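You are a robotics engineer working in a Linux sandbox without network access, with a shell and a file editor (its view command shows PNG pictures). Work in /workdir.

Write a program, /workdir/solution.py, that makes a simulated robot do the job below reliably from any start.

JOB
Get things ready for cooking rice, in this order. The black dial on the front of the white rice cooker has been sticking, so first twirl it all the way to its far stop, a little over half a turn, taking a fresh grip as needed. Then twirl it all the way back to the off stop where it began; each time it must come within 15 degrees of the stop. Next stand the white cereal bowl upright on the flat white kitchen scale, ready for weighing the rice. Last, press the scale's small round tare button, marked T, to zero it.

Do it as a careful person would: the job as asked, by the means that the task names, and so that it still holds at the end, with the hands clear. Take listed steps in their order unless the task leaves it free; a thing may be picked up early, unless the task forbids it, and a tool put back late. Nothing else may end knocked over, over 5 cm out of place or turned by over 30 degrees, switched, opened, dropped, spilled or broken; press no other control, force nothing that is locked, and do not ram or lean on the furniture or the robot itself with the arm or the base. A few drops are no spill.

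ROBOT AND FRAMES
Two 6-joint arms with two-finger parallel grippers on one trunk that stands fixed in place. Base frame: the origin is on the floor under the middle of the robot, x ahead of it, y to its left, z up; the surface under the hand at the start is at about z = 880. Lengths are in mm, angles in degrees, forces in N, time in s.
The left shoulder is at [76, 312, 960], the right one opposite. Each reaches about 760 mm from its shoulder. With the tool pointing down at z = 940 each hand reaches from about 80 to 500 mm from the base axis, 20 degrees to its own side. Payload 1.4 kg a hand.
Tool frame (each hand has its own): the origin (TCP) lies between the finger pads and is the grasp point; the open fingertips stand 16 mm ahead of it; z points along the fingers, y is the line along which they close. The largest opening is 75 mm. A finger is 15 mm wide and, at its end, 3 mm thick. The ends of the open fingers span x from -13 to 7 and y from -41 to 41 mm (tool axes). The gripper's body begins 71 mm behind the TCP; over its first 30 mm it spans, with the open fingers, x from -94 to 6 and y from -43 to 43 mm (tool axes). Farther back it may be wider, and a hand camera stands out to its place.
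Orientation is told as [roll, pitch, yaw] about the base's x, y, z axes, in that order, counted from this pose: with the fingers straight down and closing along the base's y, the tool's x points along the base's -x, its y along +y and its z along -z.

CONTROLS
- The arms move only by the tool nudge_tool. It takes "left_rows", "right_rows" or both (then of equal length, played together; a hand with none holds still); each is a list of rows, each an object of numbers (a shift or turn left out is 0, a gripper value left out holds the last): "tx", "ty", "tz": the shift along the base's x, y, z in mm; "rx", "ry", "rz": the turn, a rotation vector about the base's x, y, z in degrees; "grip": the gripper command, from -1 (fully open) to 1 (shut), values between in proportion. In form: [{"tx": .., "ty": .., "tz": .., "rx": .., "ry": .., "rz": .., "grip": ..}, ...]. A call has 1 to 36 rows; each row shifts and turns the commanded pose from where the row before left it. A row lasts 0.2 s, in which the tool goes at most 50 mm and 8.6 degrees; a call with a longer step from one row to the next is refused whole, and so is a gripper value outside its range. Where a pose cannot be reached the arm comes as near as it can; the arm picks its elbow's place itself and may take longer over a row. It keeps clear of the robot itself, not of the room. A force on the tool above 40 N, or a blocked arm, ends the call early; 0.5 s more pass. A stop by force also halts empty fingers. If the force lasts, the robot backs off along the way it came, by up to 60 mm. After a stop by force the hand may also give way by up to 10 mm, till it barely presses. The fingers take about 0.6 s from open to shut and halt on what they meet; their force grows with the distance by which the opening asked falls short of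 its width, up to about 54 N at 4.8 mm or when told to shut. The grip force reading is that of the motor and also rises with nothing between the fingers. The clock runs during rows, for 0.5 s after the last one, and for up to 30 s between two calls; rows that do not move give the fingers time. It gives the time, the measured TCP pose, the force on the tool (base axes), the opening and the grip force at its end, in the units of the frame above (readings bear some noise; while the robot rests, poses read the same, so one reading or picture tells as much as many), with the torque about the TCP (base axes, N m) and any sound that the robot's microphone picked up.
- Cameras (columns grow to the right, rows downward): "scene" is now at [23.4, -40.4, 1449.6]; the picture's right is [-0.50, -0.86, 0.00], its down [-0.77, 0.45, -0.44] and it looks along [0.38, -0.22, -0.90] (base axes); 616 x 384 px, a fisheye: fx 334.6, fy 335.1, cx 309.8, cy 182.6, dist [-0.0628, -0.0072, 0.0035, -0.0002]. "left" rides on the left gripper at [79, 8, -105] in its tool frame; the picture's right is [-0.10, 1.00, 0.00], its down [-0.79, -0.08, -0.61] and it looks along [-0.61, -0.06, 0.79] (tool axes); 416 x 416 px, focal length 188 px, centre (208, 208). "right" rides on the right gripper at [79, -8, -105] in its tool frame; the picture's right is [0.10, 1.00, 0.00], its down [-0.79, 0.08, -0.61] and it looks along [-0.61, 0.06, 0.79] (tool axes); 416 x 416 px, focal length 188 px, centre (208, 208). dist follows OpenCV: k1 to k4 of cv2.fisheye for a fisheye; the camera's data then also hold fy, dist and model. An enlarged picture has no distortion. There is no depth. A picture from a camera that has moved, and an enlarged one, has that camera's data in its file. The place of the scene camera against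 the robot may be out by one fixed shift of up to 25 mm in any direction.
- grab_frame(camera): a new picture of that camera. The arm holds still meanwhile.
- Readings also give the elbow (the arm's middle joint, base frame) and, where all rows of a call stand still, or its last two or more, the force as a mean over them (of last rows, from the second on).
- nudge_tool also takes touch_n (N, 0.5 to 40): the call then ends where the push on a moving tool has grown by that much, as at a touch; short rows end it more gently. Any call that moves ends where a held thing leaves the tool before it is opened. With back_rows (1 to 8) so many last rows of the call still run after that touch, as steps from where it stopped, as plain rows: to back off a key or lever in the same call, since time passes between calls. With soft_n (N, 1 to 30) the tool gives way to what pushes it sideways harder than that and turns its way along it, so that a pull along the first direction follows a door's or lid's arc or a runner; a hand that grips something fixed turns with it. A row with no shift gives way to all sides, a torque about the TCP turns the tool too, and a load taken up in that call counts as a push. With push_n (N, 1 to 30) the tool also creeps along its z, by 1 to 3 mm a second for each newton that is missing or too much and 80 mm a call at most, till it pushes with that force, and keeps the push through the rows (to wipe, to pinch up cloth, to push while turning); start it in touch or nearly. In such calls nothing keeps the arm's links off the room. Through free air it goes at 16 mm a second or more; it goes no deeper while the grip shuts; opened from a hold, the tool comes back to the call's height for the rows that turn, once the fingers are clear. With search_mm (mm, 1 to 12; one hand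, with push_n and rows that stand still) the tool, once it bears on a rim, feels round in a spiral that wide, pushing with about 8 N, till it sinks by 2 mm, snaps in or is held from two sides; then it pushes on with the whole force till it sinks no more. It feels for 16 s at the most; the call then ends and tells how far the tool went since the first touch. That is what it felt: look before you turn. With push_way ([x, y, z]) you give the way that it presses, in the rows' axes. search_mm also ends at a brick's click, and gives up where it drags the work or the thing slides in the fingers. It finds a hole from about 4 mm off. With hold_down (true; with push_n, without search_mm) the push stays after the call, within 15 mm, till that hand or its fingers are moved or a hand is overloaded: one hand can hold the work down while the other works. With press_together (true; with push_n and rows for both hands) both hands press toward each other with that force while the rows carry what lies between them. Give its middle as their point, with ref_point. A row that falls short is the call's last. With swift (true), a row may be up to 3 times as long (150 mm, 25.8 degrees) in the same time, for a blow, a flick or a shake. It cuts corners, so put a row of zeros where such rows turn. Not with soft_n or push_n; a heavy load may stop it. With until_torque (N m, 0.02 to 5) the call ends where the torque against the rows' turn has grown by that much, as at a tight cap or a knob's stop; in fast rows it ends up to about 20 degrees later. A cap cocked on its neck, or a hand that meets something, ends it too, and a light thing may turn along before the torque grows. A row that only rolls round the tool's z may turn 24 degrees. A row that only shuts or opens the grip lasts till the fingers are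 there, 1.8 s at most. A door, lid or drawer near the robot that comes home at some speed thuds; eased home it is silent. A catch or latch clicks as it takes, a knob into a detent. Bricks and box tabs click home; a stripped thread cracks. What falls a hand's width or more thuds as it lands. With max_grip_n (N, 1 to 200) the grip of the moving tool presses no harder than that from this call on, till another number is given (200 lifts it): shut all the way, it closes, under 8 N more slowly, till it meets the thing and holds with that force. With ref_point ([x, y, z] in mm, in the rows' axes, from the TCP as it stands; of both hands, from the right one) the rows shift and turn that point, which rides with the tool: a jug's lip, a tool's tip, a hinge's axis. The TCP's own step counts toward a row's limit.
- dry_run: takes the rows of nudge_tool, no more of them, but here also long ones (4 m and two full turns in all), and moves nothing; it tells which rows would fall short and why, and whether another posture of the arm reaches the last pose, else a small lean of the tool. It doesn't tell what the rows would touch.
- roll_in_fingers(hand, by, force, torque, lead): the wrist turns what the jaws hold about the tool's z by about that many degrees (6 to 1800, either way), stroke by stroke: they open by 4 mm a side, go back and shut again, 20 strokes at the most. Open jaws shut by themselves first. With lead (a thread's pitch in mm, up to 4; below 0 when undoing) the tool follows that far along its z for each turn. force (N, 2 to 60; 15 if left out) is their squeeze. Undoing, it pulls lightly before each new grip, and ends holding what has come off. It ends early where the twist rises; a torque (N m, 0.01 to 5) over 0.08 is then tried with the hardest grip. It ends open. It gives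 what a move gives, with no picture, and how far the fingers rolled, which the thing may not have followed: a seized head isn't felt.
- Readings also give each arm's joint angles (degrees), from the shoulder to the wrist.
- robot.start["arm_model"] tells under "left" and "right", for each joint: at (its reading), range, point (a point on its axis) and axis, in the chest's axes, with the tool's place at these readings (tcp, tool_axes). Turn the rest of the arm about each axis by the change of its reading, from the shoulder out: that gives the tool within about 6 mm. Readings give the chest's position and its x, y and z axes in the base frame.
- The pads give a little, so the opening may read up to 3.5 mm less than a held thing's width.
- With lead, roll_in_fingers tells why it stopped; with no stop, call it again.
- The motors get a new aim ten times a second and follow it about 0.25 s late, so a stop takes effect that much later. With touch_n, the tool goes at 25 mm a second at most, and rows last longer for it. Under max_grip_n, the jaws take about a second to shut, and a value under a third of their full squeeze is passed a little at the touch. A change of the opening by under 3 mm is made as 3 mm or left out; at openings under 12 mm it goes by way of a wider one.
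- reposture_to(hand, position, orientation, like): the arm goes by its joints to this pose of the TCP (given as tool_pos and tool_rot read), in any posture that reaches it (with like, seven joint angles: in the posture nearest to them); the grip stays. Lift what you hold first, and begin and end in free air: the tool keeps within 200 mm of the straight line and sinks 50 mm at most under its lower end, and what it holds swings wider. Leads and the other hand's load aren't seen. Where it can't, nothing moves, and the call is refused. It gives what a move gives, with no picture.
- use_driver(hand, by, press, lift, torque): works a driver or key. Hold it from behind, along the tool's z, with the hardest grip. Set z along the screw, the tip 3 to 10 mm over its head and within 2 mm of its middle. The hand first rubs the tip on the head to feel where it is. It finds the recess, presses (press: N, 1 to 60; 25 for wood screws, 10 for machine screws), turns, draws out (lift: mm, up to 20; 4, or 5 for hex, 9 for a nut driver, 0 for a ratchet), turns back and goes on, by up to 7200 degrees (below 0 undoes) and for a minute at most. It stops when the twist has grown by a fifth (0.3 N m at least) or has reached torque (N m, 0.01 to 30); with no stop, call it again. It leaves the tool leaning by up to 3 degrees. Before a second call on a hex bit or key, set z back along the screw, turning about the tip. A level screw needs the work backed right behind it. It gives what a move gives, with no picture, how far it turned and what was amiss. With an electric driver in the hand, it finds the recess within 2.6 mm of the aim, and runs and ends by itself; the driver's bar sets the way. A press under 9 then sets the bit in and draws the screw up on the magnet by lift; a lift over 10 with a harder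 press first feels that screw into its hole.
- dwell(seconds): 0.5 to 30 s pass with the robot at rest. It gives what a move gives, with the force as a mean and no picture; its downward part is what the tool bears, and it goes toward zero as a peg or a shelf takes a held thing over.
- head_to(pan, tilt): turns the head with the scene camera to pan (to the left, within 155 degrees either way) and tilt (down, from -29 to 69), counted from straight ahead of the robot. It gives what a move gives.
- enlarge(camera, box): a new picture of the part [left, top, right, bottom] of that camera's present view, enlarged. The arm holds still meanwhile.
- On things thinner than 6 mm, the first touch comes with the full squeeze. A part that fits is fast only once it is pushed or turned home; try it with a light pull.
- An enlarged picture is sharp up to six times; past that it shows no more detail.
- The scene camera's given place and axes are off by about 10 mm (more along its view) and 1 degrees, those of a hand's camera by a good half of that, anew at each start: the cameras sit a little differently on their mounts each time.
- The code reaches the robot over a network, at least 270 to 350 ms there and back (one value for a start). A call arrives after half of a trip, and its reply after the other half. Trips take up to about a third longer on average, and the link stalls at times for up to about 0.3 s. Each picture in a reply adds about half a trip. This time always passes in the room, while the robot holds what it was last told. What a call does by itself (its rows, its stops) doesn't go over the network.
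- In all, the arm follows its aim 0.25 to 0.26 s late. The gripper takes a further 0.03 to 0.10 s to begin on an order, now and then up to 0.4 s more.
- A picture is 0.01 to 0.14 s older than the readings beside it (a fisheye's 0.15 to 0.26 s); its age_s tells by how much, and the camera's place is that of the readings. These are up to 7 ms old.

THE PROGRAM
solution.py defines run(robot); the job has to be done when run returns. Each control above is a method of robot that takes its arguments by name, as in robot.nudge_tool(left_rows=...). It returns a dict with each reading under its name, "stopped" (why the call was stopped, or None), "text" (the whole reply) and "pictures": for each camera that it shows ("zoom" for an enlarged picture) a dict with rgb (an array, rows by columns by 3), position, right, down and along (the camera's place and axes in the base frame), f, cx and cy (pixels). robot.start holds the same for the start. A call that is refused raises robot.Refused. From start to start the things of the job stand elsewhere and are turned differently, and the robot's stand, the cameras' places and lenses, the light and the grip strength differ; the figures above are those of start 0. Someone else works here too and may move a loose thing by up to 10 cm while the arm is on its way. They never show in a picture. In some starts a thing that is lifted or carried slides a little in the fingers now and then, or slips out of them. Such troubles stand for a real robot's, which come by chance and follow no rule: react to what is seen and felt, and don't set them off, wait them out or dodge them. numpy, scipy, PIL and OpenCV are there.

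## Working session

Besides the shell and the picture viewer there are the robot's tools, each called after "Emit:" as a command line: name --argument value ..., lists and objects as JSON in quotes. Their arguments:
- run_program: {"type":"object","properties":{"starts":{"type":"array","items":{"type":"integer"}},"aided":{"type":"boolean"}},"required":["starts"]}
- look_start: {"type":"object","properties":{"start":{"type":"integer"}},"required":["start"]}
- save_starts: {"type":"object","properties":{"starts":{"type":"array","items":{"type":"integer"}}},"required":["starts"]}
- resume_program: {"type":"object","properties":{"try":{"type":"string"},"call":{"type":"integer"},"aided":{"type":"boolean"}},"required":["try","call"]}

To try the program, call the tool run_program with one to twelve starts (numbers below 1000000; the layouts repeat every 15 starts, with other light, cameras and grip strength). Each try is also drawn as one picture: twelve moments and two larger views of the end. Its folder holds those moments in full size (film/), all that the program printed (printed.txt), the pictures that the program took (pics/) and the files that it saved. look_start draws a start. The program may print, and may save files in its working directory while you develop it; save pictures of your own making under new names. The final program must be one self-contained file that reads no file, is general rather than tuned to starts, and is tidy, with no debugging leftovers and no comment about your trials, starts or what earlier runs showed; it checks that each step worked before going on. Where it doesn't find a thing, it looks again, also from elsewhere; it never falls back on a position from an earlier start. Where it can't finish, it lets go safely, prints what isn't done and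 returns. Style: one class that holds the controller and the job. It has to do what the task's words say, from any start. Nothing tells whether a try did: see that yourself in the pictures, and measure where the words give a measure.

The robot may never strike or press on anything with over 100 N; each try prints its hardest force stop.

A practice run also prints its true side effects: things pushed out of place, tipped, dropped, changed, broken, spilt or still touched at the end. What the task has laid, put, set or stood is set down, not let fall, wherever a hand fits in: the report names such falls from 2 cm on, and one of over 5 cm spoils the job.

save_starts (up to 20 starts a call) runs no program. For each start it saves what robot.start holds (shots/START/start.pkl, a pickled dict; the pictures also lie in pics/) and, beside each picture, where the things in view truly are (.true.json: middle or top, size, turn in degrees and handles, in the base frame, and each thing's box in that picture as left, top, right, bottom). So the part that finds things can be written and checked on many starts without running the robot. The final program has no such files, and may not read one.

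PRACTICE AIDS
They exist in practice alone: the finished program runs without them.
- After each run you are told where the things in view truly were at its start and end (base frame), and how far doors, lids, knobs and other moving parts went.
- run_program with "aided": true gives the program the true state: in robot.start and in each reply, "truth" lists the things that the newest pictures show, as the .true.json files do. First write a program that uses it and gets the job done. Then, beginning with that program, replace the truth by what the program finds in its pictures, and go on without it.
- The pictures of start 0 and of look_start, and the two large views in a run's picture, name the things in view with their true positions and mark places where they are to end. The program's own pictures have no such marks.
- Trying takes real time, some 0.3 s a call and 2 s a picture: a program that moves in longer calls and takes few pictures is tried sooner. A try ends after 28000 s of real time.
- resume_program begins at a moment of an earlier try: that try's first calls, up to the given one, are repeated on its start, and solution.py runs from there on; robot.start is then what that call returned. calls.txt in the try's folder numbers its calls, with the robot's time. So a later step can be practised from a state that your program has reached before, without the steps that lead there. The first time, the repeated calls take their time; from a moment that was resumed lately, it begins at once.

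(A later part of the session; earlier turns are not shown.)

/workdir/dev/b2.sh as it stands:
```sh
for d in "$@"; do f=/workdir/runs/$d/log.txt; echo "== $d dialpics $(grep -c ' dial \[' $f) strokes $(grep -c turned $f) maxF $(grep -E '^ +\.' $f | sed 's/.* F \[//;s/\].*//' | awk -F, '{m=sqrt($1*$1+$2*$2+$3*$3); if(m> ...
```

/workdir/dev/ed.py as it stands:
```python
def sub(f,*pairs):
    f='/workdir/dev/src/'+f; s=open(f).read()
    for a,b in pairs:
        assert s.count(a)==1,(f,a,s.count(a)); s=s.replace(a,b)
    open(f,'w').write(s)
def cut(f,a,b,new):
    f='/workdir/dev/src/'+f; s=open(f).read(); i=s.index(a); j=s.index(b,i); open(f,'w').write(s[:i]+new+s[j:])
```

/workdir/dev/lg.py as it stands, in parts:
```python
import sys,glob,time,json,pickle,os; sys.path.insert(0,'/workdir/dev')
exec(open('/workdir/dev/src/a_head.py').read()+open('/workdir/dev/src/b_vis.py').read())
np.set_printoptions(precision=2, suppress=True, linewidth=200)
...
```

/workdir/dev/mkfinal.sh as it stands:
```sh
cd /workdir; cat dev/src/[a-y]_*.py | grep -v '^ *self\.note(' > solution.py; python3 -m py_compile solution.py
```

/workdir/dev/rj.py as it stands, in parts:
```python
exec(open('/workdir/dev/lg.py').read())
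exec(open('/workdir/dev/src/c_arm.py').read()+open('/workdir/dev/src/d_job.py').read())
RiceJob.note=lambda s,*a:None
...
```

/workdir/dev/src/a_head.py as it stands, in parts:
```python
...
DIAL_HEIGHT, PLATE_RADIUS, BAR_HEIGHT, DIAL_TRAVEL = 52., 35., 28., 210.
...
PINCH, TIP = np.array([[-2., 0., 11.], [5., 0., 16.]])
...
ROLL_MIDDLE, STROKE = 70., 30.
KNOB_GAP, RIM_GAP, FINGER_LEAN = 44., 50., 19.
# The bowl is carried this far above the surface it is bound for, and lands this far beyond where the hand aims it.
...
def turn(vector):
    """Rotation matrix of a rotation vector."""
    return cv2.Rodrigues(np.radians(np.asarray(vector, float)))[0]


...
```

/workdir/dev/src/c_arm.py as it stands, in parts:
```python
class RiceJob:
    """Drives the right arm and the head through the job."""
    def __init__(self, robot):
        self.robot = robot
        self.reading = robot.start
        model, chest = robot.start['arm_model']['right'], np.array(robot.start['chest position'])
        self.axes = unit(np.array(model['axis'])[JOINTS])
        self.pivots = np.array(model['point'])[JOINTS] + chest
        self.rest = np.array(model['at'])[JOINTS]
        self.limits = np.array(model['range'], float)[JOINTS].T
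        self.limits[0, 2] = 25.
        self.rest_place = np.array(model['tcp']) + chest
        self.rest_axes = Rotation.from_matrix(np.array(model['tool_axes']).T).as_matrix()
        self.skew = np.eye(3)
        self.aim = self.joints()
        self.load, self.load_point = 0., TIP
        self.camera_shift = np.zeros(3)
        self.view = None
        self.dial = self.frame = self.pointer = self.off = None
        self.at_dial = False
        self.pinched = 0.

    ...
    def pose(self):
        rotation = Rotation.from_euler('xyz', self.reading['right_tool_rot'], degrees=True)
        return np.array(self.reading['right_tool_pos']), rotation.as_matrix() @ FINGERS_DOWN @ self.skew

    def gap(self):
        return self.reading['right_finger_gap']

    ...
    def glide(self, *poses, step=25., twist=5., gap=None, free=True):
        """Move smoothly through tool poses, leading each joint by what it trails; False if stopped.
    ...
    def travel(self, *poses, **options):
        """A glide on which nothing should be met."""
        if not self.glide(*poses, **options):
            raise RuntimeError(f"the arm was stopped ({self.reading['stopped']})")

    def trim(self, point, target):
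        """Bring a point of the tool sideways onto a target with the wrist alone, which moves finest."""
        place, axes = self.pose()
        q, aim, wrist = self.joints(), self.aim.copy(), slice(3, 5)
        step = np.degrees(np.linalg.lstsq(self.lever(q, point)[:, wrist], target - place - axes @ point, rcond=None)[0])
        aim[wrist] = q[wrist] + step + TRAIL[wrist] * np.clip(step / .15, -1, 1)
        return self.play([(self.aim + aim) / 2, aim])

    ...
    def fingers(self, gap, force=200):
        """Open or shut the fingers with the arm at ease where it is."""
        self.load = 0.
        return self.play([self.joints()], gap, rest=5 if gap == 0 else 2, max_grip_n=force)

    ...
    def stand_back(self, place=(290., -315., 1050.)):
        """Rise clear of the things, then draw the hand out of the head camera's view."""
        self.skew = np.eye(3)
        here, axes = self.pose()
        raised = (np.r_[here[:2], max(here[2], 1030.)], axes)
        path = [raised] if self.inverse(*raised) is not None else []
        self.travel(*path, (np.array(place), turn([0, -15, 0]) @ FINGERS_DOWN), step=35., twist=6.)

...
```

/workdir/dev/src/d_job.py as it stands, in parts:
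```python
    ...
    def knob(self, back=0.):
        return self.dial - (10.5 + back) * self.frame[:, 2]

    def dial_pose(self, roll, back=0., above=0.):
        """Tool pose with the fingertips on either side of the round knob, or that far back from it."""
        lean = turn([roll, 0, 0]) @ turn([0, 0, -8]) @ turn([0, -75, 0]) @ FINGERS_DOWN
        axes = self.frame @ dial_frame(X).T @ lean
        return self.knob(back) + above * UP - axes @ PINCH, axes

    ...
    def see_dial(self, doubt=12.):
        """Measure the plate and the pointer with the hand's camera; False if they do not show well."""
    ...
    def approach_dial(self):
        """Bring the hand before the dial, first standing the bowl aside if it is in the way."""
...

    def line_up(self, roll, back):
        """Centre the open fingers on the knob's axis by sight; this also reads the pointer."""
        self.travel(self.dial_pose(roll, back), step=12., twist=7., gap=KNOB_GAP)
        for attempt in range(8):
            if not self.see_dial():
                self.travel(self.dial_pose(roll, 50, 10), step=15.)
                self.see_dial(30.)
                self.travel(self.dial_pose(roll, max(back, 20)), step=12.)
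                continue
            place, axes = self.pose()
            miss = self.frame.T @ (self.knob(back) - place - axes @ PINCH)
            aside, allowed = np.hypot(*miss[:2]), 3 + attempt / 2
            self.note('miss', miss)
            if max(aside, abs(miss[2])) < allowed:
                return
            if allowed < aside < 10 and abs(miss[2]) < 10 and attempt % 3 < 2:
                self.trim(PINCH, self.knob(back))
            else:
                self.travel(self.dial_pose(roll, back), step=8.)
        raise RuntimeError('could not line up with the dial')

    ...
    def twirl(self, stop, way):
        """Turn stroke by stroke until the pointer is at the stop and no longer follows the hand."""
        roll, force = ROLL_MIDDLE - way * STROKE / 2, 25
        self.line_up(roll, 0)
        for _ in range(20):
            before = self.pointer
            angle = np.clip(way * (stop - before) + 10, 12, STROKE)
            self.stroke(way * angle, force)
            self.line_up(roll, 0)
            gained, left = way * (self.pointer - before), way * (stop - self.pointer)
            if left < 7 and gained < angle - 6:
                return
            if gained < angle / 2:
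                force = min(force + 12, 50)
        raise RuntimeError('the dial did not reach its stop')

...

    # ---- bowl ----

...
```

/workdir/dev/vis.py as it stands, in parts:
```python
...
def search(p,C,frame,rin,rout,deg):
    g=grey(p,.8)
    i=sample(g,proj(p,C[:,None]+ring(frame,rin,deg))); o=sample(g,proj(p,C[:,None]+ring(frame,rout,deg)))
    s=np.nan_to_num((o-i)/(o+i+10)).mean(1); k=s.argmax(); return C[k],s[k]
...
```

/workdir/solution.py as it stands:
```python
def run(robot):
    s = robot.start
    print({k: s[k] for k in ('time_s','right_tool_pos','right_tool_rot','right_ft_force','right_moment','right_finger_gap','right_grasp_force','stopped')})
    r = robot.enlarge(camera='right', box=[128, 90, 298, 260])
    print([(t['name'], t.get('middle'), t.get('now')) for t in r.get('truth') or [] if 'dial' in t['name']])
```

View /workdir/dev/t.png

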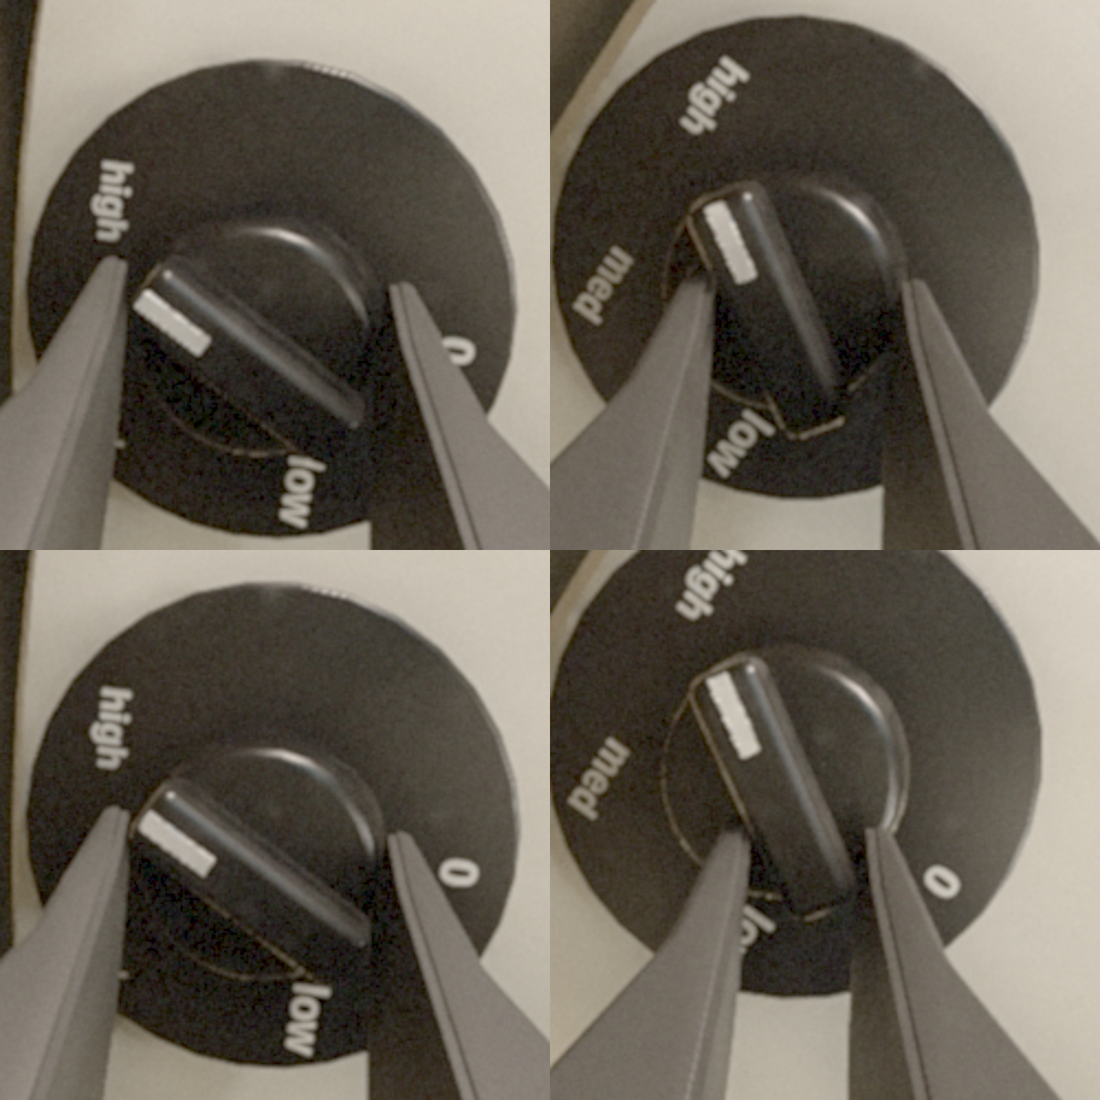

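```bash
cd /workdir && cp -r dev/src dev/src_v2 && python3 - <<'EOF'
exec(open('/workdir/dev/ed.py').read())
sub('c_arm.py',("""        self.at_dial = False
        self.pinched""","""        self.at_dial, self.bite = False, 0.
        self.pinched"""))
sub('d_job.py',("self.dial - (10.5 + back) *","self.dial - (10.5 - self.bite + back) *"))
cut('d_job.py',"    def line_up(self","    # ---- bowl ----",'''    def knob_miss(self, back):
        """How far the fingertips are beside the knob's axis, and how far short of their place along it."""
        place, axes = self.pose()
        miss = self.frame.T @ (self.knob(back) - place - axes @ PINCH)
        self.note('miss', miss)
        return np.hypot(*miss[:2]), miss[2]

    def line_up(self, roll, back):
        """Centre the open fingers on the knob's axis by sight, which also reads the pointer; False if it fails."""
        self.travel(self.dial_pose(roll, back), step=12., twist=7., gap=KNOB_GAP)
        for attempt in range(7):
            if not self.see_dial():
                return False
            aside, short = self.knob_miss(back)
            if back == 0 and (aside > 9 or short > 7):
                return False
            slack = attempt / 2
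            if aside < 3 + slack and -3 - slack < short < (3 if back else 1.5) + slack / 2:
                return True
            if 3 + slack < aside < 10 and abs(short) < 10 and attempt % 3 < 2:
                self.trim(PINCH, self.knob(back))
            else:
                self.travel(self.dial_pose(roll, back), step=8.)
        return False

    def back_off(self):
        """Draw the fingers straight back, clear of the knob."""
        place, axes = self.pose()
        self.travel((place - 40 * self.frame[:, 2], axes), step=15.)

    def close_in(self, roll):
        """From some way before the dial, bring the open fingers astride the knob."""
        for _ in range(3):
            self.travel(self.dial_pose(roll, 55, 15), step=20.)
            if self.see_dial(18.) or self.see_dial(40.):
                if self.line_up(roll, 20) and self.line_up(roll, 0):
                    return
                self.note('AGAIN')
                self.back_off()
        raise RuntimeError('could not line up with the dial')

    def take_position(self, roll, astride=True):
        """Roll the open fingers round the knob for a stroke; if they have come off it, close in afresh."""
        if not (astride and self.knob_miss(0)[0] < 9 and self.line_up(roll, 0)):
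            self.note('AFRESH')
            self.back_off()
            self.close_in(roll)

    def stroke(self, angle, force):
        """Pinch the knob, turn it about its axis and let go; False if the fingers slid off it."""
        self.fingers(0, force)
        if self.gap() > KNOB_HELD:
            place, axes = self.pose()
            hub = place + axes @ PINCH
            turns = [turn(self.frame[:, 2] * a) for a in np.linspace(0, angle, 5)[1:]]
            self.glide(*[(hub + t @ (place - hub), t @ axes) for t in turns], free=False)
        held = self.gap() > KNOB_HELD
        self.note('turned', angle)
        self.fingers(KNOB_GAP)
        return held

    def twirl(self, stop, way):
        """Turn stroke by stroke until the pointer is at the stop and no longer follows the hand."""
        roll, force = ROLL_MIDDLE - way * STROKE / 2, 25
        if self.at_dial:
            self.take_position(roll)
        else:
            self.approach_dial()
            self.at_dial = True
            self.close_in(roll)
        if self.off is None:
            self.off = self.pointer
        for _ in range(20):
            before = self.pointer
            angle = np.clip(way * (self.off + stop - before) + 10, 12, STROKE)
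            held = self.stroke(way * angle, force)
            if not held:
                self.bite = min(self.bite + 1.5, 3.)
            self.take_position(roll, held)
            gained, left = way * (self.pointer - before), way * (self.off + stop - self.pointer)
            if held and left < 7 and gained < angle - 6:
                return
            if held and gained < angle / 2:
                force = min(force + 12, 50)
        raise RuntimeError('the dial did not reach its stop')

    def leave_dial(self):
        self.back_off()
        self.travel(self.dial_pose(ROLL_MIDDLE, 120, 90))
        self.at_dial = False

    def dial_to_far_stop(self):
        self.twirl(DIAL_TRAVEL, 1)

    def dial_to_off(self):
        self.twirl(0., -1)
        self.leave_dial()
        self.stand_back()

''')
sub('a_head.py',("KNOB_GAP, RIM_GAP, FINGER_LEAN = 44., 50., 19.","KNOB_GAP, KNOB_HELD, RIM_GAP, FINGER_LEAN = 44., 29., 50., 19."))
sub('d_job.py',('"""Turn stroke by stroke until the pointer is at the stop and no longer follows the hand."""','"""Turn stroke by stroke until the pointer is at the stop (counted from off) and no longer follows the hand."""'))
EOF
sh dev/mk.sh; cat dev/src/[a-y]_*.py | awk 'length>120'
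sed -i "s/STOP|TROUB|Error|/STOP|TROUB|Error|AGAIN|AFRESH|/" dev/b2.sh
cat >> dev/src/z_dbg.py <<'EOF'
EOF
# a test build that provokes the slide-off: the third stroke each way is made 6 mm too shallow
cat solution.py - > dev/test_slide.py <<'EOF'

_stroke = RiceJob.stroke
def _s(self, angle, force):
    self.k = getattr(self, 'k', 0) + 1
    if self.k in (3, 6, 11, 14):
        place, axes = self.pose()
        self.travel((place - 6 * self.frame[:, 2], axes), step=8.); self.bite = 0.
        self.note('SHALLOW', self.knob_miss(0))
    return _stroke(self, angle, force)
RiceJob.stroke = _s
EOF
cp dev/test_slide.py solution.py
```

```text
(no output)
```

Emit:
run_program --starts '[105,113,114]' --aided true

```text
start 105: the program ran to its end; ended at 292 s after 167 calls; force stops 0; side effects: none; picture: runs/024_start105/film.png
truly, at the start (base frame, mm): rice cooker heat dial middle [743.0, -250.0, 932.0], turned to 210.0 degrees (shut 210.0, open 0.0); cereal bowl middle [394.0, -143.0, 914.0], turned 67.0 degrees; kitchen scale pan top [548.0, 90.0, 898.0], turned -90.0 degrees; kitchen scale tare button middle [444.0, 35.0, 899.0], slid to -0.0 (shut 0.0, open 2.0); potato middle [430.0, 530.0, 906.0], turned -90.0 degrees; peeled garlic clove middle [430.0, 649.0, 885.0], turned -90.0 degrees; tomato middle [429.0, 749.0, 906.0]; rice cooker lid middle [873.0, -250.0, 1095.0], turned -90.0 degrees; rice cooker middle [873.0, -250.0, 975.0], turned -90.0 degrees; kitchen scale middle [530.0, 90.0, 889.0], turned -90.0 degrees
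truly, at the end (base frame, mm): rice cooker heat dial middle [743.0, -250.0, 932.0], turned to 210.0 degrees (shut 210.0, open 0.0); cereal bowl middle [547.0, 79.0, 932.0], turned 82.0 degrees; kitchen scale pan top [548.0, 90.0, 898.0], turned -90.0 degrees; kitchen scale tare button middle [444.0, 35.0, 899.0], slid to -0.0 (shut 0.0, open 2.0); potato middle [430.0, 530.0, 906.0], turned -90.0 degrees; peeled garlic clove middle [430.0, 649.0, 885.0], turned -90.0 degrees; tomato middle [429.0, 749.0, 906.0]
truly, parts that move: rice cooker heat dial turns from 210 (shut) to 0 (open) degrees: 210 at the start, -0 to 210 on the way, 210 at the end; kitchen scale tare button slides from 0 (shut) to 2 (open) mm: -0 at the start, -0 to 2 on the way, -0 at the end; dial turns from 0 (shut) to 355 (open) degrees: 0 at the start, 0 to 0 on the way, 0 at the end
The job is done.

start 113: the program ran to its end; ended at 348 s after 200 calls; force stops 0; side effects: none; picture: runs/024_start113/film.png
truly, at the start (base frame, mm): rice cooker heat dial middle [793.0, -300.0, 932.0], turned to 210.0 degrees (shut 210.0, open 0.0); cereal bowl middle [453.0, -285.0, 914.0], turned 104.0 degrees; kitchen scale pan top [598.0, 40.0, 898.0], turned -90.0 degrees; kitchen scale tare button middle [494.0, -15.0, 899.0], slid to -0.0 (shut 0.0, open 2.0); potato middle [480.0, 480.0, 906.0], turned -90.0 degrees; kitchen scale middle [580.0, 40.0, 889.0], turned -90.0 degrees; peeled garlic clove middle [480.0, 599.0, 885.0], turned -90.0 degrees; rice cooker lid middle [923.0, -300.0, 1095.0], turned -90.0 degrees; rice cooker middle [923.0, -300.0, 975.0], turned -90.0 degrees
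truly, at the end (base frame, mm): rice cooker heat dial middle [793.0, -300.0, 932.0], turned to 210.0 degrees (shut 210.0, open 0.0); cereal bowl middle [606.0, 36.0, 932.0], turned 139.0 degrees; kitchen scale pan top [598.0, 40.0, 898.0], turned -90.0 degrees; kitchen scale tare button middle [494.0, -15.0, 899.0], slid to -0.0 (shut 0.0, open 2.0); potato middle [480.0, 480.0, 906.0], turned -90.0 degrees; kitchen scale middle [580.0, 40.0, 889.0], turned -90.0 degrees; peeled garlic clove middle [480.0, 599.0, 885.0], turned -90.0 degrees
truly, parts that move: rice cooker heat dial turns from 210 (shut) to 0 (open) degrees: 210 at the start, -0 to 210 on the way, 210 at the end; kitchen scale tare button slides from 0 (shut) to 2 (open) mm: -0 at the start, -0 to 2 on the way, -0 at the end; dial turns from 0 (shut) to 355 (open) degrees: 0 at the start, 0 to 0 on the way, 0 at the end
The job is done.

start 114: the program ran to its end; ended at 350 s after 200 calls; force stops 0; side effects: none; picture: runs/024_start114/film.png
truly, at the start (base frame, mm): rice cooker heat dial middle [793.0, -250.0, 932.0], turned to 210.0 degrees (shut 210.0, open 0.0); cereal bowl middle [479.0, -177.0, 914.0], turned 110.0 degrees; kitchen scale pan top [598.0, 90.0, 898.0], turned -90.0 degrees; kitchen scale tare button middle [494.0, 35.0, 899.0], slid to -0.0 (shut 0.0, open 2.0); potato middle [480.0, 530.0, 906.0], turned -90.0 degrees; kitchen scale middle [580.0, 90.0, 889.0], turned -90.0 degrees; pot cupboard left door middle [378.0, 356.0, 457.0], turned to 0.0 degrees (shut 0.0, open 105.0)
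truly, at the end (base frame, mm): rice cooker heat dial middle [793.0, -250.0, 932.0], turned to 210.0 degrees (shut 210.0, open 0.0); cereal bowl middle [604.0, 84.0, 932.0], turned 128.0 degrees; kitchen scale pan top [598.0, 90.0, 898.0], turned -90.0 degrees; kitchen scale tare button middle [494.0, 35.0, 899.0], slid to -0.0 (shut 0.0, open 2.0); potato middle [480.0, 530.0, 906.0], turned -90.0 degrees; kitchen scale middle [580.0, 90.0, 889.0], turned -90.0 degrees; pot cupboard left door middle [378.0, 356.0, 457.0], turned to 0.0 degrees (shut 0.0, open 105.0)
truly, parts that move: rice cooker heat dial turns from 210 (shut) to 0 (open) degrees: 210 at the start, -0 to 210 on the way, 210 at the end; kitchen scale tare button slides from 0 (shut) to 2 (open) mm: -0 at the start, -0 to 2 on the way, -0 at the end; pot cupboard left door turns from 0 (shut) to 105 (open) degrees: 0 at the start, 0 to 0 on the way, 0 at the end; dial turns from 0 (shut) to 355 (open) degrees: 0 at the start, 0 to 0 on the way, 0 at the end
The job is done.
```

```bash
cd /workdir && sh dev/b2.sh 024_start105 024_start113 024_start114; python3 - <<'EOF'
import re
for s in (105,113,114):
    out=[]; g=[]
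    for l in open(f'/workdir/runs/024_start{s}/log.txt'):
        m=re.search(r'gap (\S+) (\S+)$',l)
        if m: g.append(m.group(1))
        if 'turned' in l: out.append(f'T{l.split()[-1][:3]}({g[-2]}>{g[-1]})\n')
        elif ' miss [' in l:
            v=[float(x) for x in re.search(r'\[(.*)\]',l).group(1).split()]; out.append('m%.0f/%.1f'%((v[0]**2+v[1]**2)**.5,v[2]))
        elif re.search('AFRESH|AGAIN|SHALLOW',l): out.append(l.split()[1])
    print(s,' '.join(out))
EOF
```

```text
== 024_start105 dialpics 32 strokes 18 maxF 12
STOP 31 stopped in row 10 (right hand): the held thing left the tool; the commanded pose is now the measured one | #32 AFRESH | #133 off pan [-159.75 -226.48 -18. ] | #133 plan  14.00 ((45, 35), (45, 35)) | #135 bowl [ 395.75 -149.14 938.51] [1.14 3.99] 0.97 | #137 rim [ 402.24 -141.18 939.29] [ 4.5 1. -1.5] 0.89 | #149 off pan [ -1.08 -10.66 0. ] | #150 off pan [ -1.08 -10.66 0. ] | #165 off pan [ -1.08 -10.66 0. ] | #167 digits 28.50 | 
.139:10.50 .145:10.20 
== 024_start113 dialpics 42 strokes 17 maxF 10
#5 plan  14.00 ((45, 35), (45, 35)) | #7 bowl [ 451.49 -286.08 949.18] [-0.57 0. ] 0.98 | #9 rim [ 449.02 -287.58 948.92] [-1.5 -1.5 0.5] 0.97 | #47 AFRESH | STOP 127 stopped in row 7 (right hand): the held thing left the tool; the commanded pose is now the measured one | #128 AFRESH | #166 off pan [-116.59 -185.22 -18. ] | #166 plan  14.00 ((45, 42), (45, 42)) | #168 bowl [ 486.57 -147.96 949.53] [0. 1.14] 0.90 | #170 rim [ 486.07 -150.04 948.36] [-0.5 -4. -1.] 0.81 | #182 off pan [ 6.77 -4.64 0. ] | #183 off pan [ 6.77 -4.64 0. ] | #198 off pan [ 6.77 -4.64 0. ] | #200 digits 28.50 | 
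.11:9.90 .172:9.40 
== 024_start114 dialpics 41 strokes 18 maxF 10
#5 plan  14.00 ((45, 35), (45, 35)) | #7 bowl [ 479.9 -173.29 953.49] [-1.14 -1.14] 0.99 | #9 rim [ 476.6 -175.08 953.66] [-1.5 0. 1.5] 0.96 | #49 AFRESH | #129 AFRESH | #166 off pan [-121.96 -184.88 -18. ] | #166 plan  14.00 ((45, 50), (45, 50)) | #168 bowl [477.34 -89.66 955.09] [-0.57 -0.57] 0.92 | #170 rim [475.94 -93.56 955.85] [-0.5 -3. 1.5] 0.83 | #182 off pan [ 6.87 -4.82 0. ] | #183 off pan [ 6.87 -4.81 0. ] | #198 off pan [ 6.87 -4.82 0. ] | #200 digits 28.50 | 
.11:11.10 .17:10.80 .172:9.20 
105 m3/2.2 m2/0.4 m1/-0.2 T30.(34.30>34.30)
 m2/-2.6 m4/-0.3 m2/-1.6 T30.(32.60>32.60)
 m0/-3.9 m0/-1.2 m2/4.6 SHALLOW T30.(32.00>23.50)
 AFRESH m3/0.8 m1/1.0 T30.(32.60>32.60)
 m1/-1.0 m1/-0.1 T30.(33.30>32.60)
 m1/-3.3 m3/-0.2 m1/-1.6 m2/2.9 SHALLOW T30.(34.30>33.00)
 m3/1.9 m0/-1.1 T30.(35.40>35.00)
 m2/-3.8 m1/-1.7 T30.(35.70>35.40)
 m2/-3.4 m4/-1.6 m2/-0.7 T25.(32.60>32.60)
 m3/-2.0 m1/-1.4 m1/-1.4 m2/3.5 m4/-0.3 m1/1.4 T-30(34.70>32.30)
 m4/3.6 m3/1.0 m5/6.9 SHALLOW T-30(34.30>34.30)
 m2/8.0 m3/-0.4 T-30(35.40>35.00)
 m1/2.7 m1/-0.5 T-30(34.00>33.70)
 m2/1.2 m1/-1.1 m4/3.9 SHALLOW T-30(32.30>32.00)
 m2/5.7 m4/1.0 m1/0.5 T-30(32.30>32.30)
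 m2/2.9 m1/0.1 T-30(32.60>32.30)
 m3/2.0 m0/-0.2 T-30(35.00>34.30)
 m2/1.4 m1/-0.3 T-12(35.00>35.40)
 m2/0.3 m1/-0.2
113 m2/0.1 m0/1.6 m1/0.5 T30.(33.80>33.40)
 m1/1.7 m4/0.5 m2/-0.5 T30.(32.90>32.90)
 m2/0.5 m1/-1.2 m6/5.1 SHALLOW T30.(43.80>20.20)
 AFRESH m7/0.2 m2/2.4 m2/-0.6 T30.(33.10>33.00)
 m4/-0.6 m3/-0.5 m1/-0.8 T30.(33.10>32.90)
 m1/-0.2 m5/0.0 m1/-2.3 m2/2.7 SHALLOW T30.(33.90>33.40)
 m2/3.9 m1/-0.5 T30.(34.90>34.80)
 m2/-0.1 m3/-1.9 m3/-1.4 T30.(35.20>34.80)
 m1/-0.2 m2/0.8 T23.(32.40>32.50)
 m1/1.3 m1/-0.6 m1/-0.6 m5/1.0 m1/-1.2 T-30(34.00>33.60)
 m5/-3.3 m3/0.4 m2/6.6 SHALLOW T-30(34.20>34.00)
 m3/5.5 m5/-1.7 m1/-0.9 T-30(34.90>34.50)
 m4/-0.8 m5/-0.7 m3/0.2 T-30(33.30>33.10)
 m4/-1.1 m6/-1.2 m0/-0.6 m3/4.4 SHALLOW T-30(31.80>21.60)
 AFRESH m6/1.2 m1/1.8 m4/1.2 m3/0.8 T-30(33.10>32.90)
 m2/-0.1 m5/0.4 m4/-1.2 m1/-2.0 T-30(34.50>34.40)
 m4/-2.8 m4/-1.2 m4/-1.3 m3/-1.3 T-12(35.50>35.50)
 m1/-2.4 m2/-0.1
114 m3/-0.0 m2/0.4 m2/0.4 T30.(33.60>33.50)
 m3/1.6 m6/0.1 m3/-2.0 T30.(32.80>32.80)
 m2/-0.4 m5/1.3 m3/-0.9 m3/6.2 SHALLOW T30.(43.80>21.60)
 AFRESH m10/-0.2 m3/0.7 m4/0.6 m2/-0.5 T30.(33.00>32.90)
 m2/0.1 m4/-0.4 m1/-0.5 T30.(32.60>32.50)
 m1/-0.1 m4/-0.6 m3/-2.6 m3/1.0 SHALLOW T30.(34.20>33.50)
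 m3/2.6 m3/-1.3 T30.(34.70>34.60)
 m3/0.6 m2/-0.5 T30.(35.00>34.90)
 m1/0.7 m1/-0.8 T21.(32.60>32.60)
 m3/-0.0 m1/-0.9 m1/-0.9 m6/0.4 m1/-0.9 T-30(34.40>32.90)
 m3/-1.8 m3/-0.7 m3/-0.0 m4/5.7 SHALLOW T-30(34.20>34.20)
 m4/3.6 m3/-0.9 m2/-1.2 T-30(35.80>35.30)
 m2/-1.3 m2/-0.8 T-30(32.60>32.50)
 m3/-1.6 m4/-0.8 m2/-0.1 m4/5.5 SHALLOW T-30(44.50>21.40)
 AFRESH m9/-0.4 m1/1.3 m4/-0.4 m1/0.8 T-30(33.00>33.00)
 m0/0.0 m6/0.5 m3/-1.2 T-30(33.00>32.90)
 m1/-2.5 m0/-0.4 T-30(35.10>34.40)
 m3/-1.3 m2/-0.9 T-12(35.10>35.10)
 m1/-0.7 m1/-0.3
```

```bash
cd /workdir && sh dev/mkfinal.sh; grep -c note solution.py; awk 'length>120' solution.py; md5sum solution.py; cp solution.py dev/final_b.py; sed -n '/# ---- dial/,/# ---- bowl/p' solution.py | sed -n '45,150p'
```

```text
0
128345e7b2751962158313e3e87100c3  solution.py
                    return
            self.stand_back()
        raise RuntimeError('could not get at the dial')

    def knob_miss(self, back):
        """How far the fingertips are beside the knob's axis, and how far short of their place along it."""
        place, axes = self.pose()
        miss = self.frame.T @ (self.knob(back) - place - axes @ PINCH)
        return np.hypot(*miss[:2]), miss[2]

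    def line_up(self, roll, back):
        """Centre the open fingers on the knob's axis by sight, which also reads the pointer; False if it fails."""
        self.travel(self.dial_pose(roll, back), step=12., twist=7., gap=KNOB_GAP)
        for attempt in range(7):
            if not self.see_dial():
                return False
            aside, short = self.knob_miss(back)
            if back == 0 and (aside > 9 or short > 7):
                return False
            slack = attempt / 2
            if aside < 3 + slack and -3 - slack < short < (3 if back else 1.5) + slack / 2:
                return True
            if 3 + slack < aside < 10 and abs(short) < 10 and attempt % 3 < 2:
                self.trim(PINCH, self.knob(back))
            else:
                self.travel(self.dial_pose(roll, back), step=8.)
        return False

    def back_off(self):
        """Draw the fingers straight back, clear of the knob."""
        place, axes = self.pose()
        self.travel((place - 40 * self.frame[:, 2], axes), step=15.)

    def close_in(self, roll):
        """From some way before the dial, bring the open fingers astride the knob."""
        for _ in range(3):
            self.travel(self.dial_pose(roll, 55, 15), step=20.)
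            if self.see_dial(18.) or self.see_dial(40.):
                if self.line_up(roll, 20) and self.line_up(roll, 0):
                    return
                self.back_off()
        raise RuntimeError('could not line up with the dial')

    def take_position(self, roll, astride=True):
        """Roll the open fingers round the knob for a stroke; if they have come off it, close in afresh."""
        if not (astride and self.knob_miss(0)[0] < 9 and self.line_up(roll, 0)):
            self.back_off()
            self.close_in(roll)

    def stroke(self, angle, force):
        """Pinch the knob, turn it about its axis and let go; False if the fingers slid off it."""
        self.fingers(0, force)
        if self.gap() > KNOB_HELD:
            place, axes = self.pose()
            hub = place + axes @ PINCH
            turns = [turn(self.frame[:, 2] * a) for a in np.linspace(0, angle, 5)[1:]]
            self.glide(*[(hub + t @ (place - hub), t @ axes) for t in turns], free=False)
        held = self.gap() > KNOB_HELD
        self.fingers(KNOB_GAP)
        return held

    def twirl(self, stop, way):
        """Turn stroke by stroke until the pointer is at the stop (counted from off) and no longer follows the hand."""
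        roll, force = ROLL_MIDDLE - way * STROKE / 2, 25
        if self.at_dial:
            self.take_position(roll)
        else:
            self.approach_dial()
            self.at_dial = True
            self.close_in(roll)
        if self.off is None:
            self.off = self.pointer
        for _ in range(20):
            before = self.pointer
            angle = np.clip(way * (self.off + stop - before) + 10, 12, STROKE)
            held = self.stroke(way * angle, force)
            if not held:
                self.bite = min(self.bite + 1.5, 3.)
            self.take_position(roll, held)
            gained, left = way * (self.pointer - before), way * (self.off + stop - self.pointer)
            if held and left < 7 and gained < angle - 6:
                return
            if held and gained < angle / 2:
                force = min(force + 12, 50)
        raise RuntimeError('the dial did not reach its stop')

    def leave_dial(self):
        self.back_off()
        self.travel(self.dial_pose(ROLL_MIDDLE, 120, 90))
        self.at_dial = False

    def dial_to_far_stop(self):
        self.twirl(DIAL_TRAVEL, 1)

    def dial_to_off(self):
        self.twirl(0., -1)
        self.leave_dial()
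        self.stand_back()

    # ---- bowl ----
```

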